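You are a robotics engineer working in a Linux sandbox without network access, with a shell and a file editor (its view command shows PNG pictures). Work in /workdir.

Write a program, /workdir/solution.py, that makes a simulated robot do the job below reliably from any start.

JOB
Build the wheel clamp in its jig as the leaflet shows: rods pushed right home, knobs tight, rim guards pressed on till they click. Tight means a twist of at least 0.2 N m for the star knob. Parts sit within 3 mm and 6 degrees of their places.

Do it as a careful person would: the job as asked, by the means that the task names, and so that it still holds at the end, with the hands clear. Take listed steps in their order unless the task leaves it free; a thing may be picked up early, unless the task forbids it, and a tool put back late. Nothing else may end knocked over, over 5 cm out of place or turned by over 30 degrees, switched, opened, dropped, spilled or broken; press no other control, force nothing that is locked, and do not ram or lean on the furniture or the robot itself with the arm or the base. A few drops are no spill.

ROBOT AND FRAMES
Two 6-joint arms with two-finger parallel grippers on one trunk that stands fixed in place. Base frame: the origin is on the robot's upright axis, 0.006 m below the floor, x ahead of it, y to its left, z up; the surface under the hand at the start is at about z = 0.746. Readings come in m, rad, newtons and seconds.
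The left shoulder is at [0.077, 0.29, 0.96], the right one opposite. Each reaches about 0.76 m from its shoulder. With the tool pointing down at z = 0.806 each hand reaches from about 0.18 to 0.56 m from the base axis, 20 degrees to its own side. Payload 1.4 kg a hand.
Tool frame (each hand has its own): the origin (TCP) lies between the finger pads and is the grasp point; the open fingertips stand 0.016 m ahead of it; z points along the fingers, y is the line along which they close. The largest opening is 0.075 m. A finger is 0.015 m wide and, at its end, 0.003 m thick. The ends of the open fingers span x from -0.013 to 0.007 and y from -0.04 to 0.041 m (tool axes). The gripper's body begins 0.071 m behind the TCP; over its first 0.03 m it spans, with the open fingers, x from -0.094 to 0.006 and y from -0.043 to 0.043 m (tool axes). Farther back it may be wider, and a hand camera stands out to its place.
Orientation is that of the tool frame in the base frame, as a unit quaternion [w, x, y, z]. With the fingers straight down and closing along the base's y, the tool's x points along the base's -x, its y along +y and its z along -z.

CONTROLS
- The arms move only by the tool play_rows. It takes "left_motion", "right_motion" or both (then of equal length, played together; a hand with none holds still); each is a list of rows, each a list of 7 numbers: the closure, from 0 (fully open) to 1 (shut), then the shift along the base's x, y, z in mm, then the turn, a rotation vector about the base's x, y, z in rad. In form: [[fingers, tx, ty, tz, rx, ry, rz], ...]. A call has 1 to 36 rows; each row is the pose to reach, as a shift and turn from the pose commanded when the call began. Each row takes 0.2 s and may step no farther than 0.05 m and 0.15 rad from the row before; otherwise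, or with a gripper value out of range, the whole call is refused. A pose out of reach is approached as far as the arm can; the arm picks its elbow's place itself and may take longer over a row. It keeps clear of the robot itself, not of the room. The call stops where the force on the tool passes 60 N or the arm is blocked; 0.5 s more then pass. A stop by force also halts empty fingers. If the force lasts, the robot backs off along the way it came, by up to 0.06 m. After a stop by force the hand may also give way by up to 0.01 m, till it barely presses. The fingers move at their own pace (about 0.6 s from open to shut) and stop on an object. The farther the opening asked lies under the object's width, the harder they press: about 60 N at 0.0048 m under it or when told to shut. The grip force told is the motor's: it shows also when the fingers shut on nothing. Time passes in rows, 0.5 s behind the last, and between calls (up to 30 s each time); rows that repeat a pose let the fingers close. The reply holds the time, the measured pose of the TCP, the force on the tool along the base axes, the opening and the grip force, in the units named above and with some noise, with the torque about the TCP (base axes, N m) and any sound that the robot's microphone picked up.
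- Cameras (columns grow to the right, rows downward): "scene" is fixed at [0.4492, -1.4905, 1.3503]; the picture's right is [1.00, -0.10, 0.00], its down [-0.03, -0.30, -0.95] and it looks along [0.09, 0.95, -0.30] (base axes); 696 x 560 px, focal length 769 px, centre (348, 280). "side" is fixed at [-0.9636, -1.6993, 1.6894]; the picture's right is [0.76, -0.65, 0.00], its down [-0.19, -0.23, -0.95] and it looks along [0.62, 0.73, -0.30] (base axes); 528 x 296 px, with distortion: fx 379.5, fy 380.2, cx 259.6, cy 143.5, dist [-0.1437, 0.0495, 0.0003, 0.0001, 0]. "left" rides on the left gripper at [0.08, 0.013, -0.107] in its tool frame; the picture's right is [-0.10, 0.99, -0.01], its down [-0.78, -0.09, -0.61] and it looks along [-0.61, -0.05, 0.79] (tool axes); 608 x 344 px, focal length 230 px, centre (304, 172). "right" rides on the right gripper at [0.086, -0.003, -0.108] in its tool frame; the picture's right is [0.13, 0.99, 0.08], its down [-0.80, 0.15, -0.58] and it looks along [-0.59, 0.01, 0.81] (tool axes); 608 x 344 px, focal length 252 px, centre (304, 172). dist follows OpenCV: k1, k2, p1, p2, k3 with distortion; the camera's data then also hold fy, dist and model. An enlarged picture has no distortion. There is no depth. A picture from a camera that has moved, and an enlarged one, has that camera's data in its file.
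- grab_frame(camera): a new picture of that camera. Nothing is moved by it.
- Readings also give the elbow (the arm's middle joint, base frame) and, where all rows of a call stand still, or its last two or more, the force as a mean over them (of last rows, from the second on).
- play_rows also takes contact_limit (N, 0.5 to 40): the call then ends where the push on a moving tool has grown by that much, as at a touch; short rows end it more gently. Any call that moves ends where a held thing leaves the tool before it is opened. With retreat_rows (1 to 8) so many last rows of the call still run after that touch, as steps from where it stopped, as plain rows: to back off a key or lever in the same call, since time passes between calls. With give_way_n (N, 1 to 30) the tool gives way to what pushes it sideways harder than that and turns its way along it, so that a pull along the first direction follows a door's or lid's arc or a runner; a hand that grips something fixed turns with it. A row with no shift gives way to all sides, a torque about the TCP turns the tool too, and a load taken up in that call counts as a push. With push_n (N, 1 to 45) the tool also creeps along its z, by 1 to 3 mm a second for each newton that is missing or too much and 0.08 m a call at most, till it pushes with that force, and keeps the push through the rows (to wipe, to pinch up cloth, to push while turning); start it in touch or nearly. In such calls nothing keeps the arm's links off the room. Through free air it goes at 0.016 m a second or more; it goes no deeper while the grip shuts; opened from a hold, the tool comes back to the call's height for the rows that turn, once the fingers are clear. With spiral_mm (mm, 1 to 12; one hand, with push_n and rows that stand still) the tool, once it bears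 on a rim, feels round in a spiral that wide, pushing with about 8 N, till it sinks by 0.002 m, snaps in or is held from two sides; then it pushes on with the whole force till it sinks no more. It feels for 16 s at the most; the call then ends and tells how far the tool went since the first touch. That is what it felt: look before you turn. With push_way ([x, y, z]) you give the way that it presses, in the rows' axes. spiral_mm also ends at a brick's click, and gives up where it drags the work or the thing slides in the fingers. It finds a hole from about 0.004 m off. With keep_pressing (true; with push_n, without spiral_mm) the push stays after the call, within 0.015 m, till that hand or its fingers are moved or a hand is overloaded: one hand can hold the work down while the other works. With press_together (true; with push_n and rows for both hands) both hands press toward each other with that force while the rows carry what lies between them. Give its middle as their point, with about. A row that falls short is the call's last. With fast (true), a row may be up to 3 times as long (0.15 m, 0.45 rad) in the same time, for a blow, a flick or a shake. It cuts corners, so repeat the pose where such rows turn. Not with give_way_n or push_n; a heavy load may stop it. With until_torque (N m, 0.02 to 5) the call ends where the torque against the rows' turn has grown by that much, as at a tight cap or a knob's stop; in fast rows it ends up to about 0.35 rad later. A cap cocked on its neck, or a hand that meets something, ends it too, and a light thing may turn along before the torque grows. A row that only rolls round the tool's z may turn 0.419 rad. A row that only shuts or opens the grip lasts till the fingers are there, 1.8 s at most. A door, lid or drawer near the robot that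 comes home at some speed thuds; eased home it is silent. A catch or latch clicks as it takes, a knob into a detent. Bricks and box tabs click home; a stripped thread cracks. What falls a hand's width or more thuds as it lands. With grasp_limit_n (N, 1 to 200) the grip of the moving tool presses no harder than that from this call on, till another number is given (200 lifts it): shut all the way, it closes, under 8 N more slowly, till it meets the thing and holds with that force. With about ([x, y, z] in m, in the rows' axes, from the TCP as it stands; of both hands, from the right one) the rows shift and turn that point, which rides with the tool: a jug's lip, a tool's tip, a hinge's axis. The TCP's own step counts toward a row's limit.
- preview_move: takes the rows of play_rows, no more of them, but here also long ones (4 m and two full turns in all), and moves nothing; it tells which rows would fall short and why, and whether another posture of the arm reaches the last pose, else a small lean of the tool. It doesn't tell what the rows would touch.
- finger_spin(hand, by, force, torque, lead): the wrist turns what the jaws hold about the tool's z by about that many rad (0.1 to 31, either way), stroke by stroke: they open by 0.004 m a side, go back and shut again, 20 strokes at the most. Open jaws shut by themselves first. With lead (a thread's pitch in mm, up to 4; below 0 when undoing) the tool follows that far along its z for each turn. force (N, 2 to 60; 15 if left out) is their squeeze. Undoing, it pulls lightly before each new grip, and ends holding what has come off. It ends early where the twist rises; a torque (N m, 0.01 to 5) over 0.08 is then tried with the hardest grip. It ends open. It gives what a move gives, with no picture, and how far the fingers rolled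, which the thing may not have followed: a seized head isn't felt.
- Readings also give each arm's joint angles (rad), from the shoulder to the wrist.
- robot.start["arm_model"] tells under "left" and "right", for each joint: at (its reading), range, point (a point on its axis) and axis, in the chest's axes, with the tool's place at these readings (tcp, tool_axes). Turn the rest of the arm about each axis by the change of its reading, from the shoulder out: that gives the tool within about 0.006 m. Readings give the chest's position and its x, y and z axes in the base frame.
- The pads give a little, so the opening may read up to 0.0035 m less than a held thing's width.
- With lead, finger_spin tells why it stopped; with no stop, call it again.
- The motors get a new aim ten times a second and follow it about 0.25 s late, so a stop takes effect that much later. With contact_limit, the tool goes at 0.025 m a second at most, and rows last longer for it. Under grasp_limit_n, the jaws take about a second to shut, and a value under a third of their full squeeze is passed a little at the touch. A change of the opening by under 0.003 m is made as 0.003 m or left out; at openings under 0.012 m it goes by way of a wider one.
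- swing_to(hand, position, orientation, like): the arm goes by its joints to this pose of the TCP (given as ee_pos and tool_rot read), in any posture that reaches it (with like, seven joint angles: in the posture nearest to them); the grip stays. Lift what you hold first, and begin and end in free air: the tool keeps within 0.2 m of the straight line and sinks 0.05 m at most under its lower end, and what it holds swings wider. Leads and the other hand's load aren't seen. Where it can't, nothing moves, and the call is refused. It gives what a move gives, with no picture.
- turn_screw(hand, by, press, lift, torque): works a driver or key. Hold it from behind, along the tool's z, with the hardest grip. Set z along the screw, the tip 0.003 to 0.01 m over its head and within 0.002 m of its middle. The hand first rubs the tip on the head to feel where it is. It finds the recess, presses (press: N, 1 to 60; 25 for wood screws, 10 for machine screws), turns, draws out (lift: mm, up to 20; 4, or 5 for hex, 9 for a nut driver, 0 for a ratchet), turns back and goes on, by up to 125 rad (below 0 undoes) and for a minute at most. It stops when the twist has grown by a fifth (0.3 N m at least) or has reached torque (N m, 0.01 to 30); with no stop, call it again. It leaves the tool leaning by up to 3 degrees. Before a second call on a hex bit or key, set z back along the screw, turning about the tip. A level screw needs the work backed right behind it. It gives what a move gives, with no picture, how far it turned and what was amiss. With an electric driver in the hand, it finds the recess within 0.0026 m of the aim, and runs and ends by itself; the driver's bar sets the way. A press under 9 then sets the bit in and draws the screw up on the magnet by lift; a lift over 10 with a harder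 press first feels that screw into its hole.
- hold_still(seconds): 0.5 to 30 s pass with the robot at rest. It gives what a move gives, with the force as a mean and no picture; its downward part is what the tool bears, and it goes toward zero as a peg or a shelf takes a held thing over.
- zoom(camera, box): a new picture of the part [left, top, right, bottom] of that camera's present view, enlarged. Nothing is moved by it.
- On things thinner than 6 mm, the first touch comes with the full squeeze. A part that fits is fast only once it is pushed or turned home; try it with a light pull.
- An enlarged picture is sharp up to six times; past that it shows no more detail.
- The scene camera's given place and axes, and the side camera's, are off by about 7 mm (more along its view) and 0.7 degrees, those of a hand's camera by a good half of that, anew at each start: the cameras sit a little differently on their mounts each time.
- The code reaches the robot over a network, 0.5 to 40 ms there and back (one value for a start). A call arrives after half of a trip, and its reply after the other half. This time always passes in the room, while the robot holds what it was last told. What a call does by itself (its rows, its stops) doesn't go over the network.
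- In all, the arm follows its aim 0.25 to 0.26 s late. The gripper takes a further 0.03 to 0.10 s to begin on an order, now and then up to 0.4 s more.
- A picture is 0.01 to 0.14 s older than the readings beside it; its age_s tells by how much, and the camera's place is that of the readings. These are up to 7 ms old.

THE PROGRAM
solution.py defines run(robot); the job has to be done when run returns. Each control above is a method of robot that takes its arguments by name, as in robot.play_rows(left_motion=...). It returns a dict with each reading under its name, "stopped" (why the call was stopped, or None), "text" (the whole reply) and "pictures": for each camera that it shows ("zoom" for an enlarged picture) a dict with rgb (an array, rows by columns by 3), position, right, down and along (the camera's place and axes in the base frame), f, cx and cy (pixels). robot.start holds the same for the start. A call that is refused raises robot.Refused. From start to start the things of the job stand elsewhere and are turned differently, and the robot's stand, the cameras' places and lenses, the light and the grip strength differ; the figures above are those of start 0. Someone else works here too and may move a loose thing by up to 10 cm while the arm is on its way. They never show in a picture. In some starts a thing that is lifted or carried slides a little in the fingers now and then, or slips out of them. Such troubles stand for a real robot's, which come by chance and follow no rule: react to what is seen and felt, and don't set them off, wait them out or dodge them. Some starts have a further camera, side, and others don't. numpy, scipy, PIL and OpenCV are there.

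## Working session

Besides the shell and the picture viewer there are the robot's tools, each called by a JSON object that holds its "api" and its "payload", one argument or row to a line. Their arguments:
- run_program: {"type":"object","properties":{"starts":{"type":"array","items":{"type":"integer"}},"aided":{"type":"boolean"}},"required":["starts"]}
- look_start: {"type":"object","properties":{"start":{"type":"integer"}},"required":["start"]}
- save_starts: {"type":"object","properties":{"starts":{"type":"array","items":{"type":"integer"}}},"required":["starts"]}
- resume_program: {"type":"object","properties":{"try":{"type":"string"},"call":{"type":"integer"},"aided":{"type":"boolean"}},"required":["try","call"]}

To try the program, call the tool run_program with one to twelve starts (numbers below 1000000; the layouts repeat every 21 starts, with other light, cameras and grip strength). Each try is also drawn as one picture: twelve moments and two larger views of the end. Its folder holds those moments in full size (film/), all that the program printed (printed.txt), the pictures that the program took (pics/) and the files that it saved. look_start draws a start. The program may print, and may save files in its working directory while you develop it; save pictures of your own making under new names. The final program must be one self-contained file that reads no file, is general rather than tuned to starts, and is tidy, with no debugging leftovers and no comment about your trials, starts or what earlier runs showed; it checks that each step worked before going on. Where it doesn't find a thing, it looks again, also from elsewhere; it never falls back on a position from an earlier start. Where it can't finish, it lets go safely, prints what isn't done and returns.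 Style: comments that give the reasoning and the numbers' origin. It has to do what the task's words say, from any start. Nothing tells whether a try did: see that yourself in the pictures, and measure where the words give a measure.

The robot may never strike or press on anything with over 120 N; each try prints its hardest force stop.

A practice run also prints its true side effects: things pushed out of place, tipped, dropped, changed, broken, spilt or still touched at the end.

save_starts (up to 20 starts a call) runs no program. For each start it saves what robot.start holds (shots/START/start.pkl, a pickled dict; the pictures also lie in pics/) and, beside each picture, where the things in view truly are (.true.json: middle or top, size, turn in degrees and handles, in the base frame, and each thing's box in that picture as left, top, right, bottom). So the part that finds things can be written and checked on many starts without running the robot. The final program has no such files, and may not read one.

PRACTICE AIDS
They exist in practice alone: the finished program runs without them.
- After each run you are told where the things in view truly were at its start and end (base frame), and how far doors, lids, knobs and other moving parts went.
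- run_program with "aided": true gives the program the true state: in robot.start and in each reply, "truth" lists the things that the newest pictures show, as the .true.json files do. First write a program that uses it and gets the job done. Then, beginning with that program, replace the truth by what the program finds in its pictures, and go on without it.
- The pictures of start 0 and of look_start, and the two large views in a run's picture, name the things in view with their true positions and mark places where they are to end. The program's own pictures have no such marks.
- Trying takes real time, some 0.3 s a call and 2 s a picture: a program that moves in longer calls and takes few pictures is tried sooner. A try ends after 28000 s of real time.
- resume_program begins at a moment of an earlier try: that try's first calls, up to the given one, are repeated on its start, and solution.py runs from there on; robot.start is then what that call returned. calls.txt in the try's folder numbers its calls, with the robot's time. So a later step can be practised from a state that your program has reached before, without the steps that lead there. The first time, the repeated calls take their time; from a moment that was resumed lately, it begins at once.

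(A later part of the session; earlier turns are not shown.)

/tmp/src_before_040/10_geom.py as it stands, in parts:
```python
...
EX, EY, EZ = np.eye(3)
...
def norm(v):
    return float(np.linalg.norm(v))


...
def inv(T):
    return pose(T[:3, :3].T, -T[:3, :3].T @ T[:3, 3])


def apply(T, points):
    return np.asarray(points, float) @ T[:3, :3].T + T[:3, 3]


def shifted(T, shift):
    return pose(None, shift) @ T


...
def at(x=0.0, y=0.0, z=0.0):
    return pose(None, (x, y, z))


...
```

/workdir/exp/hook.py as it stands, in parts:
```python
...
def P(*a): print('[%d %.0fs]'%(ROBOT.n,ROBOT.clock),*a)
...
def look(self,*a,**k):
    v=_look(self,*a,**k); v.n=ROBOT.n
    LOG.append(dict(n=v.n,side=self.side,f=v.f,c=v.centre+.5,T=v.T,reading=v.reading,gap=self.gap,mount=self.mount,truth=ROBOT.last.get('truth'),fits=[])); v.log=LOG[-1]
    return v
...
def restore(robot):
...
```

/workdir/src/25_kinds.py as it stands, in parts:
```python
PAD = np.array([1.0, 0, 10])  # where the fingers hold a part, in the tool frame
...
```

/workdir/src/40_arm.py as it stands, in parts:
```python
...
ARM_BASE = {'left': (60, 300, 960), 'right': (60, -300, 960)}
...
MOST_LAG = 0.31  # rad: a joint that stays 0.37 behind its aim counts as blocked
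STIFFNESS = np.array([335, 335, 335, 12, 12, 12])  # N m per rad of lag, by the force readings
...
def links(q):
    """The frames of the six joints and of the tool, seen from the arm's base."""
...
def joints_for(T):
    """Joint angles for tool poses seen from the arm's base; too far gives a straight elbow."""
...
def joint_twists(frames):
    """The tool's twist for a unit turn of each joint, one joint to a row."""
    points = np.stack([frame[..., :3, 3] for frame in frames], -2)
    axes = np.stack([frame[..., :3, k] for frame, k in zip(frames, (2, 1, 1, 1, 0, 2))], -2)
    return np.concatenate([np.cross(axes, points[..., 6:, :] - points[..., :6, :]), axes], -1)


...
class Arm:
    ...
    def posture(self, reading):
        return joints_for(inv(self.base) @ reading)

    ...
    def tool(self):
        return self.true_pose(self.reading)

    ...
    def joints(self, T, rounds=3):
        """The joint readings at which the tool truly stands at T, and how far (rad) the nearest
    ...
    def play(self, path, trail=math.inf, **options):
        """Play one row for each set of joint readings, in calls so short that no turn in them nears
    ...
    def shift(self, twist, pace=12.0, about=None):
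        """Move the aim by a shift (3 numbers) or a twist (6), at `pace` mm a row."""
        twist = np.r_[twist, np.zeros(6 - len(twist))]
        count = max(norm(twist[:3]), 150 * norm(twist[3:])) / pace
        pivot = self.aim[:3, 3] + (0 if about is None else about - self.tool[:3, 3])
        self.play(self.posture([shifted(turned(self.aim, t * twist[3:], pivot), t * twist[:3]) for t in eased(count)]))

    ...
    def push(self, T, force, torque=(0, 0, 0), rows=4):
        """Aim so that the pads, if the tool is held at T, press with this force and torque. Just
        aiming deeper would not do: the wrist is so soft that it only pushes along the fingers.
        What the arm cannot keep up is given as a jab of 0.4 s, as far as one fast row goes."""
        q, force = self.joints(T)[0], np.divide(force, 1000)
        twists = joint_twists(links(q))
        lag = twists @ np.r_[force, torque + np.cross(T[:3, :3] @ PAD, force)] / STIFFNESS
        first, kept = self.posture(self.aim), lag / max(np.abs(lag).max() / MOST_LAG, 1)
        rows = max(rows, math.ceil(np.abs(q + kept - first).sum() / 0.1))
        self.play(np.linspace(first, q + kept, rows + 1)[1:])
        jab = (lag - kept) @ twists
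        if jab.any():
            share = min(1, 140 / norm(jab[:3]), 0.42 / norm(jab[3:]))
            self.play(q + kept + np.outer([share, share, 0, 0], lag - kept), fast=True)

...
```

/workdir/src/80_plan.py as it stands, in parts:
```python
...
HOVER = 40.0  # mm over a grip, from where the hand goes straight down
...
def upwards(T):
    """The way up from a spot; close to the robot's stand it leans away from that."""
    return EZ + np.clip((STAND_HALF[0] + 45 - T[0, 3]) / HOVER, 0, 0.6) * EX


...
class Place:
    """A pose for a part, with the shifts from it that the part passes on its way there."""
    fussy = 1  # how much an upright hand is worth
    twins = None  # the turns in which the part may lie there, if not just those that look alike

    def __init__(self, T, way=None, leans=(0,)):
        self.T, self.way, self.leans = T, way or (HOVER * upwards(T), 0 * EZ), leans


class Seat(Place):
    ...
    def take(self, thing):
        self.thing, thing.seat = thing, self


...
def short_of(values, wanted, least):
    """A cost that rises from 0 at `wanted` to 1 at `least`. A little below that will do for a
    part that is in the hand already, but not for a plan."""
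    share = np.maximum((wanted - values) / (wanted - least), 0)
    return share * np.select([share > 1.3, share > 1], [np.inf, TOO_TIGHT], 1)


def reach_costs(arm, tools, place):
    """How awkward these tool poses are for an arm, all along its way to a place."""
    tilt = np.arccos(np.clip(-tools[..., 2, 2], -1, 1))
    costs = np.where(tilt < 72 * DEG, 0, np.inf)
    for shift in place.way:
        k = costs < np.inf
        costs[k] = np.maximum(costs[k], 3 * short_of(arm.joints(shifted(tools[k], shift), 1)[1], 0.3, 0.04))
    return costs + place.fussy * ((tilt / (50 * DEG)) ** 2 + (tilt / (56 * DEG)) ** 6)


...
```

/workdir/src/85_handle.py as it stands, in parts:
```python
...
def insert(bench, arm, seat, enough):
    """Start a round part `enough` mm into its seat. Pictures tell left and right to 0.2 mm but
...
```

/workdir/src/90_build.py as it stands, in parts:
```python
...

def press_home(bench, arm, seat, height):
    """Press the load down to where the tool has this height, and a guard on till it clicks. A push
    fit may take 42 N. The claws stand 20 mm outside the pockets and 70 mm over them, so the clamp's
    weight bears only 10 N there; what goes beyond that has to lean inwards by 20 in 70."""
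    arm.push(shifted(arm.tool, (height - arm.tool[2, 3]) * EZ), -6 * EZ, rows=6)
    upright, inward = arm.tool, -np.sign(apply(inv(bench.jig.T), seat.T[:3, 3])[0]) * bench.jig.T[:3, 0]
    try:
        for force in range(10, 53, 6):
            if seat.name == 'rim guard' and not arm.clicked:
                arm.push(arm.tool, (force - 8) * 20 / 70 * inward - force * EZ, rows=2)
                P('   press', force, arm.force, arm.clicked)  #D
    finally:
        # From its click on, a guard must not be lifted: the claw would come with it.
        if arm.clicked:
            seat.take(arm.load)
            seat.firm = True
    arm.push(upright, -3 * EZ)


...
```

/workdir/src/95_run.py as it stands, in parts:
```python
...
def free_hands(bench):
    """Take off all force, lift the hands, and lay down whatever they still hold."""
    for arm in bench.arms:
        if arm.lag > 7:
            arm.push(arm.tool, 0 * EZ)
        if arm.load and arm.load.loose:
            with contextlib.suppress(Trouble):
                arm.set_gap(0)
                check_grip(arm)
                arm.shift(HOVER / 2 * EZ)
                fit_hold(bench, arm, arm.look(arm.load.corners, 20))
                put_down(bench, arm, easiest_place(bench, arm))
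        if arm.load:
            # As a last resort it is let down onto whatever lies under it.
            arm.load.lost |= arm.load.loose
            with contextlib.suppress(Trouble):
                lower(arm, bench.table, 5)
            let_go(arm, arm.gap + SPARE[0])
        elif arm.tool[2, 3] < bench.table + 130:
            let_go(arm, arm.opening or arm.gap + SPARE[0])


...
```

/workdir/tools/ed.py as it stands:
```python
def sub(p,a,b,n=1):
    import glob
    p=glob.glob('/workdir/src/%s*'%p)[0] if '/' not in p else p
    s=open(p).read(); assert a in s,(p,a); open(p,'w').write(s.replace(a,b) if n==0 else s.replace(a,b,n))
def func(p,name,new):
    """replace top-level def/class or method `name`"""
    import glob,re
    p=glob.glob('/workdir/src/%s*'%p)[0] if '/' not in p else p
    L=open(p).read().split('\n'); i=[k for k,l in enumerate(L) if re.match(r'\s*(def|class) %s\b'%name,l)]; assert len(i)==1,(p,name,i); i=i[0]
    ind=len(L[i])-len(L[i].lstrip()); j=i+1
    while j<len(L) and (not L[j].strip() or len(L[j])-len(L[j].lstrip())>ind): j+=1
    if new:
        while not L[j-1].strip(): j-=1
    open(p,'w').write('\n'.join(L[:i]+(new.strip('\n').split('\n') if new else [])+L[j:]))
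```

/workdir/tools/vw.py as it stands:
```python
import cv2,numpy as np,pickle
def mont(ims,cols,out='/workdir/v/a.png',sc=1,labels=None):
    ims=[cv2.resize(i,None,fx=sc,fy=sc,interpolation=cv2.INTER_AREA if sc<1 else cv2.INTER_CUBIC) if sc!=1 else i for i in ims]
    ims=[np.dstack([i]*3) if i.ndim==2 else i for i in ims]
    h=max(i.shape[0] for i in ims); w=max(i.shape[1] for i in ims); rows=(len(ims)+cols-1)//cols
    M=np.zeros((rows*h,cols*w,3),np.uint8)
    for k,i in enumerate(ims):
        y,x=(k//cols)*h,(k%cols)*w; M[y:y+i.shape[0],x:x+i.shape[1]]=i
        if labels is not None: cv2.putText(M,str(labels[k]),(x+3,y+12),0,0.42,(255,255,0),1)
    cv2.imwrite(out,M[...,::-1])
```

```bash
cd /workdir && tools/lg 043 11 1067 1200 . 150 | grep -v "^\[1[0-9]*\] @" | head -90
```

```text
[1067] host 0.56 278 [-0.65 -0.57 2.76 0.08 -0.42 0.15] slidi
[1067] seated 0.41 [-0.08 -0.43 0.34 -0.48 0.22 -0.18] [-4.3 -1. 2.5]
[1067] CKPT near claw of the sliding bracket
[1067] move rim guard [402. 160. 754.] left 11.8 40 50 to rim guard on the far claw of the end bracket
[1070] locate rim guard 0.73 274 [-2.32 -0.34 0.43 0. 0. -0.14] dz 0.4 [-1.9 1.4 3. ]
[1074] locate rim guard 0.68 262 [0.59 1.77 0.24 -0. -0. 0.22] dz 0.7 [-1.3 3.1 3.3]
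[1077] locate rim guard 0.65 265 [-0.37 0. -0.17 0. 0. 0.01] dz 0.5 [-1.7 3.1 3.1]
[1080] hold 0.65 217 [0.83 0.14 -0.2 0.13 0.52 0.04] gap 16.7
[1080] TROUBLE the rim guard cannot be put down as it is held
[1083] hold 0.65 218 [0.06 0.02 -0.09 -0.01 -0.02 -0.07] gap 16.7
[1085] hold 0.62 216 [0.02 0.01 -0.02 0.13 -0. -0.03] gap 16.7
[1086] lower above 12.0 behind 5.0 [-0.1 0.4 1.6] [-0.48 0.69]
[1089] locate rim guard 0.71 275 [0. -2.27 1.66 0. -0. -0.34] dz 1.7 [0.6 0.6 4.3]
[1091] move rim guard [409. 198. 754.] left 11.8 40 50 to rim guard on the far claw of the end bracket
[1093] locate rim guard 0.69 274 [-0.08 0.28 1.07 0. -0. 0.01] dz 1.1 [0.5 0.9 3.7]
[1097] locate rim guard 0.60 264 [0.43 0.6 0.68 -0. 0. 0.12] dz 1.8 [0.9 1.5 4.4]
[1100] locate rim guard 0.61 264 [-0.23 0.37 -0.57 0. -0. 0.05] dz 1.2 [0.6 1.9 3.8]
[1104] hold 0.68 216 [0.55 0.14 -0.64 -0.05 0.22 -0.09] gap 16.7
[1108] hold 0.64 216 [0.04 0.02 -0.06 0.14 0.09 -0.05] gap 16.7
[1108] TROUBLE the rim guard cannot be put down as it is held
[1111] hold 0.67 216 [0.1 0.01 -0.12 0.08 0.04 0.02] gap 16.7
[1115] hold 0.62 214 [-0.17 -0.01 0.15 -0.01 -0.22 -0.01] gap 16.7
[1118] lower above 8.4 behind 3.7 [0.1 -0.1 -0.1] [1.74 -1.36]
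[1119] lower above 8.3 behind 6.0 [1.8 -0.1 0.4] [2.64 -1.46]
[1122] locate rim guard 0.69 273 [0.66 -0.4 2.06 -0. -0. 0.14] dz 2.1 [1.6 0.3 4.7]
[1124] move rim guard [561. 159. 754.] left 12.0 35 55 to rim guard on the far claw of the end bracket
[1127] locate rim guard 0.64 344 [-5.37 -4.01 -1.7 -0. -0. 0.68] dz -1.7 [-3.9 -3.7 0.9]
[1129] locate rim guard 0.62 400 [3.07 0.48 4.34 0. -0. -0.74] dz 2.6 [-0.7 -3.2 5.3]
[1133] locate rim guard 0.64 400 [-0.8 -0.09 -0.72 -0. 0. 0.12] dz 1.9 [-1.5 -3.3 4.5]
[1136] hold 0.60 256 [0.03 0.17 -0.42 -0.1 0.59 0.1 ] gap 16.7
[1139] hold 0.49 255 [0. 0. -0.02 -0.01 -0.24 -0.05] gap 16.7
[1140] hold 0.48 191 [-0.26 -0.03 0.33 -0.01 -0.21 0.01] gap 16.7
[1140] host 0.52 237 [-3.95 -1.56 -1.28 -0.06 0.11 0.02] clamp
[1140] miss across -5.69 along -3.59 [-16.56 0.96 0.52 -0.07]
[1142] hold 0.52 254 [0.12 -0.01 -0.2 -0.05 -0.11 0.05] gap 16.7
[1142] host 0.47 313 [-1.91 -0.31 1.67 0.07 0. 0.01] clamp
[1142] miss across 0.67 along 1.60 [-0.44 0.49 -0.67 -0.07]
[1144] hold 0.52 254 [-0.02 0. 0.02 -0.01 -0.02 -0.02] gap 16.7
[1144] host 0.49 300 [-2.33 -0.41 0.46 0.15 0.06 0. ] clamp
[1144] miss across -0.30 along -0.40 [-3.84 0.4 -0.15 -0.08]
[1146] hold 0.48 255 [0.1 -0. -0.13 0.02 -0.03 -0.09] gap 16.7
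[1146] host 0.52 287 [-1.74 0.9 1.81 0.15 0.03 0. ] clamp
[1146] miss across 0.97 along 0.21 [2.53 -0.13 -0.13 -0.1 ]
[1148] hold 0.51 253 [-0.11 -0.01 0.1 -0.08 -0.21 0.08] gap 16.7
[1148] host 0.53 308 [-1.57 0.48 0.74 0.23 0.13 0. ] clamp
[1148] miss across -1.04 along -0.45 [-2.43 0.25 0.68 -0.17]
[1150] hold 0.54 253 [-0.02 0. 0.05 0.02 0.11 -0.07] gap 16.7
[1150] host 0.52 298 [-2.33 0.11 -0.19 0.05 0.12 -0. ] clamp
[1150] miss across -1.64 along -1.83 [-4.52 -0.01 0.33 0.02]
[1152] hold 0.45 258 [0.57 0.11 -0.62 0.14 0.41 -0.21] gap 16.7
[1152] host 0.54 281 [-2.46 1.14 1.97 0.05 0.24 -0. ] clamp
[1152] miss across 0.72 along 0.11 [3.47 -0.37 -0.27 0.15]
[1161] press 10 [-3.4 -0.6 5.4] False
[1162] press 16 [0.5 -0.7 13.1] False
[1163] press 22 [2.4 -2.3 18.9] False
[1165] press 28 [1.8 -1.2 21.3] False
 #1167 play_rows ['stopped in row 4 (left hand): the arm was blocked; the commanded pose is now the measured one']
[1167] TROUBLE the left arm did not get there (stopped in row 4 (left hand): the arm was blocked; the commanded pose is now the measured one)
[1170] hold 0.53 212 [-0.7 -0.03 0.65 -0.34 -1.57 0.41] gap 17.1
 #1171 play_rows ['stopped in row 18 (left hand): the arm was blocked; the commanded pose is now the measured one']
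[1171] lower above 153.7 behind 0.0 [5. -5.3 -3.6] [0. 0.]
[1172] lower above 151.6 behind 4.4 [6.8 -5.4 -1.2] [-0.5 0.4]
[1173] lower above 150.6 behind 5.5 [5.2 -6.4 0.3] [-0.2 0.2]
[1184] locate rim guard 0.16 221 [34.35 -24.45 -25.45 71.98 41.53 12.05] dz 0.0 [80.5 -56.3 58.8]
```

```bash
cd /workdir && tools/lg 043 13 360 640 . 150 | head -70
```

```text
[362] host 0.70 349 [-2.9 1.43 0.62 0.12 0.33 0.54] slidi
[362] rod short 0.1 seen 2.1 score 0.52 1
[362] CKPT far guide rod
[362] move guide rod [210. 56. 746.] right 5.8 22 22 to [195. 55. 746.]
[364] locate guide rod 0.73 1 [-1.55 9.08 0.03 0. 0. 0.85] dz 0.0 [-4.3 7.8 -2.4]
[366] locate guide rod 0.72 1 [0.09 -8.9 -0.8 -0. -0. -0.01] dz -0.8 [-4.2 -1.1 -3.2]
[369] locate guide rod 0.68 0 [-0.03 -0. 0.01 -0. -0. 0. ] dz 0.0 [-4. -1.6 -2.4]
[373] locate guide rod 0.67 0 [0.04 0. -0.02 0. 0. 0.13] dz -0.0 [-4. -1.6 -2.4]
[374] DRAG [-14.99 -0.39 0. ]
[374] lower above 3.8 behind 6.0 [1.9 2.6 10.5] [-0.88 0.47]
[377] dragged 14.0 [1.5 2.8 -1.8]
[379] lower above 3.0 behind 0.1 [3. 3.3 1.8] [-1.01 -0.78]
[380] lower above 2.2 behind 2.3 [3. 2.9 6.2] [-1.51 -0.68]
[381] lower above 1.8 behind 4.1 [-1. -2.1 6.1] [-1.11 -0.98]
[384] locate guide rod 0.63 1 [2.46 12.63 -0.28 0. -0. -0.59] dz -0.3 [-2.5 11.6 -2.7]
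[384] move guide rod [197. 67. 746.] right 7.8 31 31 to [182. 67. 746.]
[386] locate guide rod 0.70 0 [-1.32 -0.04 0.05 -0. -0. -0. ] dz 0.1 [-3.7 11.3 -2.3]
[388] locate guide rod 0.58 1 [0.19 -11.59 -0.33 0. 0. -0. ] dz -0.3 [-3.5 -0.3 -2.7]
[388] move guide rod [196. 56. 746.] right 7.9 31 31 to [181. 55. 746.]
[390] locate guide rod 0.71 0 [-0.78 -0.02 0.03 0. -0. -0.33] dz 0.0 [-4.2 -0.5 -2.4]
[392] locate guide rod 0.58 1 [0.45 0.65 1.17 0. 0. 0.28] dz 1.2 [-3.7 0.2 -1.2]
[395] locate guide rod 0.46 1 [0.1 1.37 -0.08 -0. -0. -0. ] dz -0.1 [-4.2 2.4 -2.5]
[399] locate guide rod 0.46 0 [-0.38 -0.01 0.25 0. 0. 0.3 ] dz 0.2 [-4.6 2.4 -2.2]
[400] DRAG [-14.99 -0.49 0. ]
[400] lower above 5.5 behind 6.1 [5.7 1.8 11.4] [2.51 -0.04]
[403] dragged 14.0 [2.4 2.5 -1.5]
[405] lower above 3.0 behind 0.1 [2. 1.7 1.2] [0.19 -0.88]
[406] lower above 2.1 behind 2.2 [1.3 2. 3.7] [0.29 -0.58]
[407] lower above 1.6 behind 3.8 [0.5 0.9 6.5] [0.19 -0.48]
[410] locate guide rod 0.25 0 [0. 0. 0. 0. 0. 0.] dz 0.2 [-7.6 0.9 -2.2]
[410] TROUBLE a guide rod did not follow the fingers
[493] locate guide rod 0.00 0 [0. 0. 0. -2.46 -0.08 0. ] dz -0.6 [339.2 -115.1 -42. ]
[496] locate guide rod 0.09 0 [0. 0. 0. -2.46 -0.08 0. ] dz -0.6 [339.2 -115.1 -42. ]
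[496] locate guide rod 0.00 0 [0. 0. 0. -2.46 -0.08 0. ] dz -0.6 [339.2 -115.1 -42. ]
[499] locate guide rod 0.00 0 [0. 0. 0. -2.46 -0.08 0. ] dz -0.6 [339.2 -115.1 -42. ]
[499] locate guide rod 0.00 0 [0. 0. 0. -2.46 -0.08 0. ] dz -0.6 [339.2 -115.1 -42. ]
[499] locate guide rod 0.00 0 [0. 0. 0. -2.46 -0.08 0. ] dz -0.6 [339.2 -115.1 -42. ]
[573] locate guide rod 0.02 0 [0. 0. 0. -1.25 0.07 0. ] dz 0.3 [370.2 -89.6 -41.1]
[576] locate guide rod 0.02 0 [0. 0. 0. -1.25 0.07 0. ] dz 0.3 [370.2 -89.6 -41.1]
[576] locate guide rod 0.02 0 [0. 0. 0. -1.25 0.07 0. ] dz 0.3 [370.2 -89.6 -41.1]
[579] locate guide rod 0.00 0 [0. 0. 0. -1.25 0.07 0. ] dz 0.3 [370.2 -89.6 -41.1]
[579] locate guide rod 0.00 0 [0. 0. 0. -1.25 0.07 0. ] dz 0.3 [370.2 -89.6 -41.1]
[579] locate guide rod 0.00 0 [0. 0. 0. -1.25 0.07 0. ] dz 0.3 [370.2 -89.6 -41.1]
[584] locate guide rod 0.63 2 [-6.78 1.31 -1.54 -0.39 -0.01 2.93] dz -1.2 [-2.6 0.7 -3.6]
[584] move guide rod [184. 58. 746.] right 1091.3 61 61 to [209. 59. 746.]
[588] locate guide rod 0.35 0 [-0.87 -0.03 0.04 -0. 0. 1.14] dz 0.0 [-3.7 1.2 -2.4]
[590] locate guide rod 0.34 1 [-0.36 -1.06 -0.73 0. 0. -0.33] dz -0.7 [-4. 0.2 -3.1]
[594] locate guide rod 0.25 0 [0. 0. 0. 0. 0. 0.] dz 0.0 [-4. 0.2 -2.4]
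[598] locate guide rod 0.14 0 [0. 0. 0. 0. 0. 0.] dz 0.0 [-4. 0.2 -2.4]
[601] DRAG [25. 0.38 -0. ]
[601] lower above 2.4 behind 7.9 [7.4 -12.6 12.8] [0.61 -1.34]
[604] dragged 14.0 [-1.6 -0.3 1.2]
[606] lower above 3.0 behind 0.2 [1.6 1.7 0.8] [0.1 -0.27]
[607] lower above 2.6 behind 2.8 [-2. -2.3 4.6] [-0.3 0.13]
[608] lower above 2.5 behind 4.5 [-2. -2.4 4.6] [-1. 0.63]
[611] locate guide rod 0.05 0 [0. 0. 0. 0. 0. 0.] dz 0.0 [21. 1.5 -2.4]
[611] TROUBLE a guide rod did not follow the fingers
```

```bash
cd /workdir && cat tools/pl; tools/pl 043 11 1153 1176; grep -n "^ *11[5-7][0-9]" runs/043_start11/calls.txt | cut -c1-150 | tail -18; tools/show 043 11 1140,1152,1170,1184 2
```

```text
#!/usr/bin/env python3
# pl RUN START a b : joint aims & readings (deg) relative to first
import sys; sys.path.insert(0,'/workdir/tools')
from dev import *
a=sys.argv; PL=[p for p in pickle.load(open(rundir(a[1],a[2])+'/play.pkl','rb')) if int(a[3])<=p['n']<=int(a[4])]; side=PL[0]['side']; B=at(*ARM_BASE[side]); q0=joints_for(inv(B)@PL[0]['aim'])
for p in PL:
    if p['side']==side: print(p['n'],(joints_for(inv(B)@p['aim'])-q0)/DEG,(joints_for(inv(B)@p['reading'])-q0)/DEG,p['reading'][:3,3]-PL[0]['aim'][:3,3])
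1153 [0. 0. 0. 0. 0. 0.] [ 0.08  0.79 -1.89  1.38  0.25 -0.15] [ 0.99 -0.16  1.16]
1154 [-0.    0.05  0.18 -0.23 -0.    0.  ] [ 0.08  0.6  -1.41  0.89  0.25 -0.32] [ 0.99 -0.16  1.06]
1155 [-0.17  0.56 -0.34 -0.31 -0.12 -0.15] [-0.08  1.07 -2.39  0.84  0.26 -0.26] [ 3.09 -2.66  2.66]
1156 [-0.21  0.76 -0.26 -0.61 -0.15 -0.18] [-0.08  1.37 -2.18  0.79  0.33 -0.27] [ 1.99 -2.56 -1.84]
1157 [-0.21  0.85  0.02 -0.98 -0.15 -0.18] [ 0.01  1.57 -2.61  0.84  0.34 -0.27] [ 3.39 -1.86 -1.24]
1158 [-0.21  0.94  0.29 -1.35 -0.15 -0.18] [ 0.01  1.66 -2.03  0.19  0.34 -0.28] [ 3.29 -1.86 -4.44]
1159 [ 0.01  2.25 -1.66  3.94 -1.18 -0.47] [ 0.06  2.07 -2.65  1.81 -0.47 -0.59] [ 1.09  1.44 -9.44]
1160 [ 0.06  2.71 -2.21  5.75 -2.12 -0.79] [ 0.01  2.96 -4.3   2.99 -0.53 -0.62] [  1.59   0.84 -10.84]
1161 [-0.01  4.04 -3.62 10.07 -3.09 -1.04] [-0.11  3.88 -6.28  5.35 -1.03 -0.88] [ -0.51   1.24 -13.64]
1162 [-0.19  5.64 -5.15 17.64 -4.63 -1.76] [-0.14  4.46 -7.2   6.48 -0.98 -0.97] [ -2.21   1.24 -16.34]
1163 [-0.27  6.89 -5.61 23.91 -5.7  -2.28] [-0.28  5.1  -7.84  7.6  -0.88 -0.87] [ -5.41   0.24 -21.34]
1164 [-0.43  7.56 -6.23 25.36 -5.63 -2.22] [-0.41  5.59 -8.56  8.05 -0.78 -0.96] [ -6.01  -1.36 -22.74]
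1165 [-0.43  7.56 -6.23 25.36 -5.63 -2.22] [-0.35  6.07 -9.3   8.54 -0.39 -0.8 ] [ -6.21  -1.66 -23.84]
1166 [-0.51  8.53 -7.7  26.3  -5.13 -2.16] [ -0.37   6.64 -10.21   9.18  -0.27  -0.83] [ -6.51  -2.16 -25.24]
1167 [ -0.05   6.8  -10.89   5.79   1.76  -0.65] [ -0.05   6.8  -10.89   5.79   1.76  -0.65] [  4.49  -6.96 -13.04]
1168 [ -0.05   6.8  -10.89   5.79   1.76  -0.65] [ -0.06   6.96 -11.38   6.54   1.62  -0.59] [  3.69  -6.46 -13.44]
1169 [ -0.05   6.93 -15.7   10.47   1.76  -0.65] [ -0.23   7.22 -14.92  11.62  -0.91  -0.29] [ 1.89 -0.86 -6.54]
1171 [  1.49 -19.5   38.07 -33.96  -1.75 -11.72] [  1.49 -19.5   38.07 -33.96  -1.75 -11.72] [-29.01  23.44  32.26]
1172 [  1.49 -18.88  38.57 -35.09  -1.75 -11.72] [  1.59 -19.43  38.73 -35.01  -1.48 -11.76] [-29.51  23.84  30.16]
1173 [  1.49 -18.67  38.72 -35.45  -1.75 -11.72] [  1.57 -19.29  38.87 -35.46  -1.53 -11.94] [-29.21  23.64  29.16]
1174 [  1.49 -18.67  38.72 -35.45  -1.75 -11.72] [  1.92 -19.37  39.11 -31.83  -1.34 -13.3 ] [-39.01  28.54  17.26]
1175 [  1.49 -22.18  35.09 -28.31  -1.75 -11.72] [  2.02 -22.34  35.4  -24.15  -0.79 -13.32] [-41.21  28.74  51.16]
1176 [-10.32 -16.33  21.58   0.52 -45.48 -44.35] [ -9.26 -17.35  24.32   1.02 -42.45 -48.03] [-81.51  20.14  -2.14]
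1162:1162 1778.8 s play_rows
1163:1163 1779.8 s play_rows
1164:1164 1780.8 s play_rows
1165:1165 1782.1 s play_rows
1166:1166 1783.1 s play_rows
1167:1167 1784.2 s play_rows
1168:1168 1785.0 s play_rows
1169:1169 1786.3 s play_rows
1170:1170 1786.4 s zoom
1171:1171 1792.1 s play_rows
1172:1172 1793.4 s play_rows
1173:1173 1794.2 s play_rows
1174:1174 1795.1 s play_rows
1175:1175 1797.0 s play_rows
1176:1176 1799.9 s play_rows
1177:1177 1799.9 s zoom
1178:1178 1802.7 s play_rows
1179:1179 1802.7 s zoom
```

View /workdir/v/a.png

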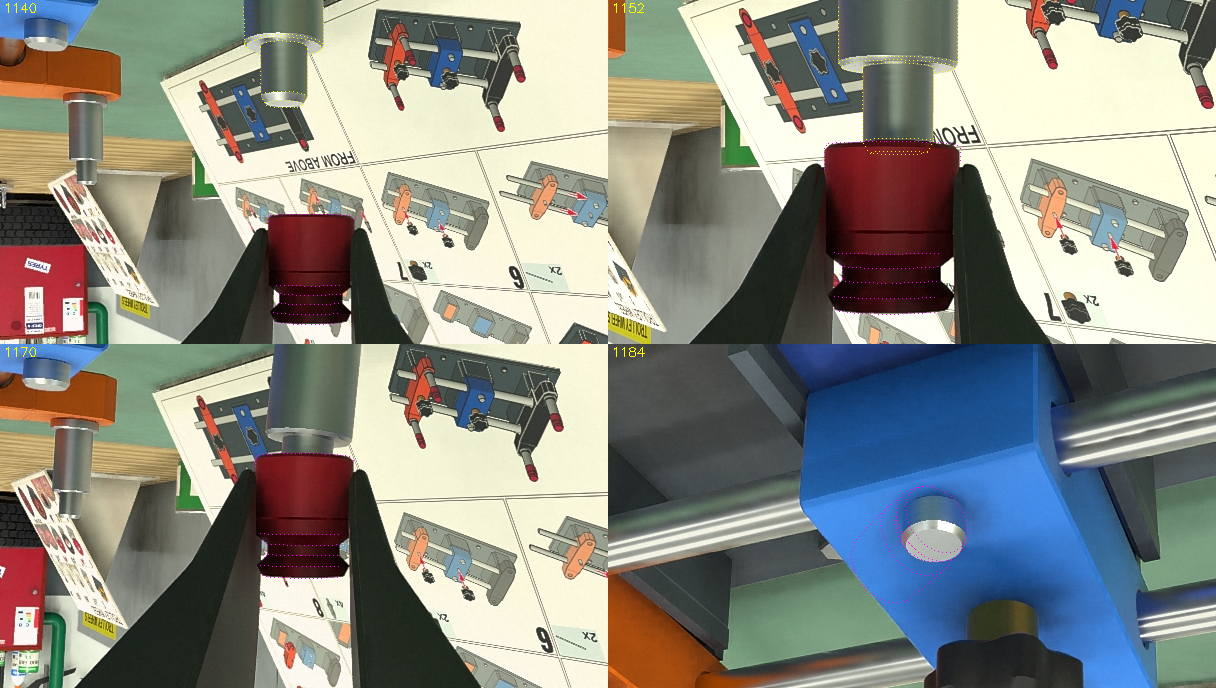

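```bash
cd /workdir && cat > /tmp/t3.py <<'E'
import sys,re; sys.path.insert(0,'/workdir/tools')
from dev import *
for d in sorted(glob.glob('runs/039_start*')+glob.glob('runs/040_start*')+glob.glob('runs/043_start*')):
    try: PL={p['n']:p for p in pickle.load(open(d+'/play.pkl','rb'))}
    except Exception: continue
    out=[];cur=[]
    for l in open(d+'/printed.txt'):
        m=re.match(r'\[(\d+) .*press (\d+) \[(.*)\] (\w+)',l)
        if m: cur.append((int(m[1]),int(m[2]),float(m[3].split()[2]),m[4]))
        elif cur and ('CKPT' in l):
            p=PL[cur[0][0]]; B=at(*ARM_BASE[p['side']]); L=links(joints_for(inv(B)@p['reading'])); lev=norm((apply(L[6],PAD)-L[3][:3,3])[:2])
            out.append('r%3.0f l%3.0f: %2d %s%s'%(norm(L[6][:2,3]),lev,cur[-1][1],'/'.join('%.0f'%c[2] for c in cur[-2:]),'' if cur[-1][3]=='True' else '!')); cur=[]
    if out: print(d[5:],' | '.join(out))
E
python3 /tmp/t3.py; cat exp/blow.py; grep -v '^$' runs/041*/printed.txt | cut -c1-170 | tail -20;  grep -v '^$' runs/042*/printed.txt | cut -c1-170 | tail -30
```

```text
039_start10 r499 l 37: 10 8 | r488 l158: 16 8/15 | r497 l157: 16 11/16
039_start11 r686 l182: 22 20/26!
039_start14 r497 l 10: 22 14/19 | r511 l 22: 16 8/17 | r535 l159: 22 15/22 | r382 l 27: 16 7/12
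039_start8 r512 l170: 16 11/17 | r558 l227: 16 9/15 | r360 l 54: 16 13/18 | r462 l 24: 10 12
040_start0 r416 l 50: 10 8 | r495 l159: 10 10
040_start1 r618 l174: 10 11 | r440 l 51: 10 10
040_start15 r598 l175: 28 24/29 | r595 l160: 22 17/23 | r597 l164: 34 28/38 | r452 l179: 22 20/26! | r457 l155: 40 28/39
040_start16 r582 l 85: 34 26/35 | r528 l 38: 22 17/20 | r454 l 39: 22 16/22 | r391 l146: 34 27/32
040_start17 r572 l123: 28 22/27! | r527 l172: 28 24/30! | r438 l 26: 40 30/40 | r403 l164: 40 31/39
040_start2 r553 l 78: 34 26/34 | r615 l107: 16 13/16 | r407 l163: 28 23/29 | r500 l 59: 40 30/37
040_start4 r542 l170: 16 12/18 | r591 l183: 16 11/18 | r410 l154: 10 13 | r442 l144: 16 10/15
040_start5 r554 l158: 16 11/16 | r602 l104: 22 16/19 | r406 l168: 28 24/29 | r476 l 57: 16 5/12
040_start6 r610 l103: 28 23/31 | r682 l180: 16 11/14 | r486 l174: 10 13 | r553 l156: 16 11/16
043_start11 r647 l156: 28 19/21!
043_start12 r449 l 28: 16 10/14 | r537 l 51: 16 10/17 | r333 l179: 10 9 | r395 l151: 16 12/17
043_start18 r505 l 12: 22 16/22 | r568 l156: 22 18/21 | r356 l163: 28 25/31 | r441 l157: 28 23/27
043_start19 r593 l106: 16 9/17 | r513 l 25: 16 11/17 | r513 l153: 10 13 | r371 l164: 16 10/17
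043_start3 r569 l 99: 16 11/14 | r580 l 91: 34 25/30 | r620 l173: 28 23/26 | r542 l181: 16 10/17
043_start7 r615 l117: 34 24/28 | r524 l156: 16 10/18 | r411 l 45: 22 21/24 | r388 l169: 22 16/24
043_start9 r571 l166: 16 12/18 | r573 l165: 22 17/21 | r437 l 23: 16 12/19 | r433 l153: 22 17/19

@dev_run
def run(robot):
    b=restore(robot); arm=b.arms[0]; arm.aim=np.array([[-0.7238094150874316, -0.3974247796839103, 0.5640509508226941, 619.0760714704696], [-0.34463454659871584, 0.9164237650785929, 0.20345641324341057, -34.95468200993929], [-0.5977683162576347, -0.04712777622985396, -0.8002824581272171, 784.9220299326182], [0.0, 0.0, 0.0, 1.0]]); arm.opening=0
    T=arm.tool; inward=-b.jig.T[:3,0]; q0=arm.q
    for F in (28,34,40,46,52,58):
        T=arm.tool; q, force = arm.joints(T)[0], ((F-8)*20/70*inward-F*EZ)/1000
        lag=joint_twists(links(q)) @ np.r_[force, np.cross(T[:3, :3] @ PAD, force)] / STIFFNESS
        first=arm.posture(arm.aim); out=np.linspace(first,q+lag,math.ceil(np.abs(q+lag-first).sum()/.35)+1)
        try: arm.play(np.array([*out[1:],*out[::-1],first]),fast=True)
        except Exception as e: P(e); break
        P(F,len(out)-1,lag,arm.force,arm.q-q0,arm.tool[:3,3])
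    P(arm.force,arm.q-q0,arm.tool[:3,3]); arm.look()
[0 0s] [-0.    0.02  0.01  0.01 -0.32 -0.01]
[1 1778s] 1.4 [-4.   0.5 25. ] [ 0.   -0.    0.01 -0.02  0.   -0.  ] False [ 473.27 -112.62  846.79]
[2 1780s] 1.7 [-6.1  0.3 23.8] [-0.    0.   -0.    0.   -0.   -0.01] False [ 474.95 -112.71  847.17]
   #3 play_rows ['heard: snap']
[3 1781s] 2.0 [-7.7  0.7 23.6] [-0.   -0.01 -0.    0.01 -0.02 -0.01] True [ 474.65 -113.1   846.88]
[3 1781s] [-7.7  0.7 23.6] [-0.   -0.01 -0.    0.01 -0.02 -0.01] [ 474.65 -113.1   846.88]
[4 1781s] end; cpu 0
[1 2047s] 28 1 [ 0.    0.06  0.04  0.49 -0.05  0.01] [ 3.8  1.4 18.8] [-0.    0.01 -0.03  0.03 -0.   -0.  ] [673.62 -17.76 838.42]
   #2 play_rows ['stopped in row 4 (right hand): the arm was blocked; the commanded pose is now the measured one']
[2 2048s] the right arm did not get there (stopped in row 4 (right hand): the arm was blocked; the commanded pose is now the measured one)
[2 2048s] [-6.  -3.7  9. ] [-0.    0.01 -0.02 -0.04 -0.01 -0.01] [683.27 -14.81 845.77]
[3 2048s] end; cpu 0
```

```bash
cd /workdir && cat tools/build.py; python3 - <<'E'
import pickle
PL={p['n']:p for p in pickle.load(open('runs/043_start11/play.pkl','rb'))}
open('exp/blow.py','w').write('''
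@dev_run
def run(robot):
    b=restore(robot); arm=b.arms[1]; arm.aim=np.array(%s); arm.opening=0
    inward=-b.jig.T[:3,0]; q0=arm.q
    for F in (10,16,22,28,34,40,46,52):
        T=arm.tool; q, force = arm.joints(T)[0], ((F-8)*20/70*inward-F*EZ)/1000
        twists=joint_twists(links(q)); lag=twists @ np.r_[force, np.cross(T[:3, :3] @ PAD, force)] / STIFFNESS
        first, kept = arm.posture(arm.aim), lag / max(np.abs(lag).max() / MOST_LAG, 1)
        rows = max(2, math.ceil(np.abs(q + kept - first).sum() / 0.1))
        try:
            arm.play(np.linspace(first, q + kept, rows + 1)[1:])
            P(F,'steady',kept,arm.force,arm.torque,arm.tool[:3,3],arm.clicked)
            jab=(lag-kept)@twists
            if jab.any():
                share = min(1, 140 / norm(jab[:3]), 0.42 / norm(jab[3:])); t=ROBOT.clock
                arm.play(q + kept + np.outer([share, 0], lag - kept), fast=True)
                P(F,'jab',share,lag,arm.force,arm.tool[:3,3],arm.clicked,ROBOT.clock-t)
        except Exception as e: P(F,lag,e,ROBOT.clock-t,arm.force,arm.tool[:3,3],arm.clicked)
    arm.look()
'''%PL[1160]['aim'].tolist())
E
python3 tools/build.py exp/hook.py exp/blow.py 043:11:1167
```

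```text
#!/usr/bin/env python3
# build.py [dev file ...] [S | RUN:START:CALL]: concatenates src/*.py (+ dev hooks, + state blob) into solution.py
import sys,glob,pickle,zlib,base64
s=''.join(open(f).read() for f in sorted(glob.glob('/workdir/src/*.py')))
for f in sys.argv[1:]:
    if f.endswith('.py'): s+='\n\n'+open(f).read(); continue
    if f=='S': st=[pickle.load(open(g,'rb')) for g in glob.glob('/workdir/exp/state/*.pkl')]
    else:
        r,k,n=f.split(':'); st=[pickle.load(open(glob.glob(f'/workdir/runs/*{r}_start{k}/ckpt.pkl')[0],'rb'))[int(n)]]
    s+='\nBLOB=%r\n'%base64.b64encode(zlib.compress(pickle.dumps(st))).decode()
open('/workdir/solution.py','w').write(s); compile(s,'solution.py','exec'); print(s.count('\n'),'lines')
3056 lines
```

{"api": "resume_program", "payload": {
  "try": "043_start11",
  "call": 1160,
  "aided": true
}}

```text
start 11: the program ran to its end; ended at 1790 s after 14 calls; force stops 0; side effects: wc guard2 is still touched; picture: runs/044_start11/film.png
truly, at the start (base frame, m): end bracket middle [0.734, 0.126, 0.757], turned 102.0 degrees; head carriage middle [0.46, 0.256, 0.764], turned -33.0 degrees; sliding bracket middle [0.736, 0.271, 0.764], turned -108.0 degrees; guide rod middle [0.351, -0.042, 0.748], turned -4.0 degrees; guide rod middle [0.428, -0.056, 0.762], turned -5.0 degrees; clamp claw middle [0.432, -0.281, 0.773], turned -167.0 degrees; clamp claw middle [0.463, -0.092, 0.773], turned 165.0 degrees; clamp claw middle [0.5, -0.329, 0.773], turned 21.0 degrees; clamp claw middle [0.364, -0.249, 0.773], turned -175.0 degrees; star knob middle [0.597, -0.385, 0.757], turned 7.0 degrees; star knob middle [0.547, -0.558, 0.757], turned -85.0 degrees; rim guard middle [0.336, -0.291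, 0.751], turned 119.0 degrees; rim guard middle [0.367, -0.413, 0.759], turned 111.0 degrees; rim guard middle [0.36, -0.476, 0.759], turned -157.0 degrees; rim guard middle [0.316, -0.56, 0.751], turned 155.0 degrees
truly, at the end (base frame, m): end bracket middle [0.583, 0.06, 0.79], turned -95.0 degrees; head carriage middle [0.571, -0.065, 0.796], turned -96.0 degrees; sliding bracket middle [0.56, -0.188, 0.796], turned -95.0 degrees; guide rod middle [0.531, -0.083, 0.789], turned 174.0 degrees; guide rod middle [0.607, -0.09, 0.789], turned -5.0 degrees; clamp claw middle [0.486, -0.181, 0.817], turned -166.0 degrees; clamp claw middle [0.656, 0.053, 0.817], turned 164.0 degrees; clamp claw middle [0.634, -0.195, 0.817], turned 9.0 degrees; clamp claw middle [0.509, 0.065, 0.817], turned -173.0 degrees; star knob middle [0.571, -0.065, 0.82], turned 20.0 degrees; star knob middle [0.56, -0.188, 0.82], turned -115.0 degrees; rim guard middle [0.336, -0.291, 0.751], turned 119.0 degrees; rim guard middle [0.474, -0.019, 0.751], turned 39.0 degrees; rim guard middle [0.655, 0.054, 0.848], turned 119.0 degrees; rim guard middle [0.316, -0.56, 0.751], turned 155.0 degrees; leaflet middle [0.846, -0.239, 0.875], turned -103.0 degrees
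```

```bash
cd /workdir; grep -v '^$' runs/044_start11/printed.txt | sed -E 's/  +/ /g; s/; the commanded pose is now the measured one//' | cut -c1-220
```

```text
[1 1778s] 10 steady [-0. 0.02 0.01 0.12 -0.04 -0.01] [-2.4 -1. 4.6] [-0.12 -0.01 0.02] [646.72 59.11 854.06] False
[2 1779s] 16 steady [-0. 0.03 0.02 0.22 -0.06 -0.02] [ 5.6 -2.2 14.5] [-0.13 -0.05 0.03] [644.62 58.35 851.15] False
[3 1780s] 22 steady [-0. 0.04 0.03 0.31 -0.08 -0.02] [ 7.8 -3.6 20.7] [-0.27 -0.07 0.09] [641.27 57.42 846.44] False
[4 1781s] 28 steady [-0. 0.04 0.03 0.31 -0.08 -0.02] [ 5. -2.6 20.1] [-0.28 -0.13 0.08] [640.71 56.7 845.68] False
[5 1782s] 28 jab 1 [-0. 0.05 0.04 0.39 -0.1 -0.03] [ 8.2 -1.7 21.7] [640.21 54.63 844.5 ] False 0.900000000000091
[6 1782s] 34 steady [-0. 0.04 0.03 0.31 -0.08 -0.02] [ 7.4 -0.3 22.7] [-0.22 -0.08 0.04] [639.96 54.51 844.34] False
[7 1783s] 34 jab 1 [-0. 0.07 0.04 0.48 -0.12 -0.04] [ 5. -0.7 23.6] [640.03 53.18 838.73] False 0.900000000000091
[8 1784s] 40 steady [-0. 0.04 0.03 0.31 -0.08 -0.02] [ 1.6 -0.1 24.3] [-0.22 -0.11 0.05] [639.53 53.07 836.16] False
 #9 play_rows ['heard: snap']
[9 1785s] 40 jab 1 [-0.01 0.08 0.05 0.56 -0.15 -0.04] [ 0.6 2.9 24.4] [640.64 54.19 834.8 ] True 0.8999999999998636
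[10 1786s] 46 steady [-0. 0.04 0.03 0.31 -0.09 -0.02] [ 0. 1. 24.7] [-0.05 -0.29 0.11] [641.15 55.51 834.92] True
[11 1787s] 46 jab 0.968608461527723 [-0.01 0.09 0.06 0.64 -0.18 -0.05] [ 6.6 -1.8 23.6] [638.54 55.14 837.77] True 1.0
[12 1788s] 52 steady [-0. 0.04 0.03 0.31 -0.08 -0.02] [ 8.6 -2.1 23.1] [-0.05 -0.05 0.09] [638.31 54.86 839.36] True
[13 1790s] 52 jab 0.767426449270773 [-0.01 0.1 0.07 0.73 -0.2 -0.06] [ 1.1 0. 22. ] [640.56 58.02 836.31] True 1.2999999999999545
[14 1790s] end; cpu 0
```

```bash
cd /workdir && cat > /tmp/e2.py <<'E'
import sys; sys.path.insert(0,'tools')
from ed import *
sub('40_','''        What the arm cannot keep up is given as a jab of 0.4 s, as far as one fast row goes."""''','''        What goes beyond the lag that an arm may keep is added for a moment only."""''')
sub('40_','''        if jab.any():
            share = min(1, 140 / norm(jab[:3]), 0.42 / norm(jab[3:]))
            self.play(q + kept + np.outer([share, share, 0, 0], lag - kept), fast=True)
''','''        rows = math.ceil(max(norm(jab[:3]) / 135, norm(jab[3:]) / 0.4))
        try:
            if rows:
                self.play(q + lag + np.outer(np.abs(np.linspace(-1, 1, 2 * rows + 1))[1:], kept - lag), fast=True)
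        except Trouble:
            if 'blocked' not in str(self.stopped):
                raise
''')
func('90_','press_home','''
def press_home(bench, arm, seat, height):
    """Press the load down to where the tool has this height, and a guard on till it clicks. A push
    fit may take 42 N. The claws stand 20 mm outside the pockets and 70 mm over them, so the clamp's
    weight bears only 10 N there; what goes beyond that has to lean inwards by 20 in 70."""
    # Whatever happens now, it is not lifted again: a guard would take its claw along.
    seat.take(arm.load)
    arm.push(shifted(arm.tool, (height - arm.tool[2, 3]) * EZ), -6 * EZ, rows=6)
    upright, inward = arm.tool, -np.sign(apply(inv(bench.jig.T), seat.T[:3, 3])[0]) * bench.jig.T[:3, 0]
    for force in range(10, 53, 6):
        if seat.name == 'rim guard' and not arm.clicked:
            arm.push(arm.tool, (force - 8) * 20 / 70 * inward - force * EZ, rows=2)
            P('   press', force, arm.force, arm.clicked)  #D
    seat.firm = arm.clicked
    arm.push(upright, -3 * EZ)
''')
sub('80_','''        costs[k] = np.maximum(costs[k], 3 * short_of(arm.joints(shifted(tools[k], shift), 1)[1], 0.3, 0.04))
    return costs + place.fussy''','''        costs[k] = np.maximum(costs[k], short_of(arm.joints(shifted(tools[k], shift), 1)[1], 0.3, 0.04))
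    return (2 + place.fussy) * costs + place.fussy''')
sub('80_',"# how much an upright hand is worth","# how much an upright hand and an easy reach are worth")
sub('95_','arm.shift(HOVER / 2 * EZ)','arm.shift(0.75 * HOVER * upwards(arm.tool))')
E
python3 /tmp/e2.py; sed -n '/^def rack_shape/,/^def /p;/^def hand_balls/,$p' src/20_shapes.py; grep -n SHELVES src/20_shapes.py; tools/show 043 13 364,373,378,384,399,410 2
```

```text
def rack_shape():
    shape = Shape()
    shape.block(6.9, 94.4, 0, 3.8)
    for y in (-101.6, 101.6):
        shape.block(36.8, 7.2, 0, 12.7, y=y)
        for x in (-32.2, -13.9, 13.9, 32.2):
            shape.block(1.6, 7.2, 12.7, 17.9, x, y)
    return shape


def leaflet_shape():
def hand_balls(gap, mount):
    """Balls (x, y, z, radius) that cover the fingers, the gripper's body and its camera."""
    balls = []
    for z in (15, 11, 6, 0, -7, -15, -25, -37, -50):
        radius = 1 + 0.08 * (15 - z)
        far, thick = np.interp(z, FINGER_Z, FINGER_FAR), np.interp(z, FINGER_Z, FINGER_THICK)
        inner, outer = gap / 2 + radius, gap / 2 + thick - radius / 2
        spots = [(6.5, inner), *np.linspace((6.5, outer), (far + 0.5, inner + 1), 3 + (z < 5))]
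        balls += [(x, side * y, z, radius) for x, y in spots for side in (-1, 1)]
    for y in np.linspace(-1, 1, 5) * max(40, gap / 2 + 16):
        balls += [(x, y, z, 13) for x, z in ((-86, -64), (-55, -70), (-25, -70), (4, -64), (6, -90))]
    # The camera is a cube of 24 mm behind its lens, on a thin bracket from the wrist.
    balls += [(*p, 6) for p in apply(mount, list(itertools.product((-8, 8), (-8, 8), (-4, -22))))]
    balls += [(*p, 10) for p in np.linspace(apply(mount, (0, 22, -20)), (5, 0, -122), 4)]
    balls += [(-44, 0, -115, 38), (-44, 0, -170, 50)]
    return np.array(balls)
```

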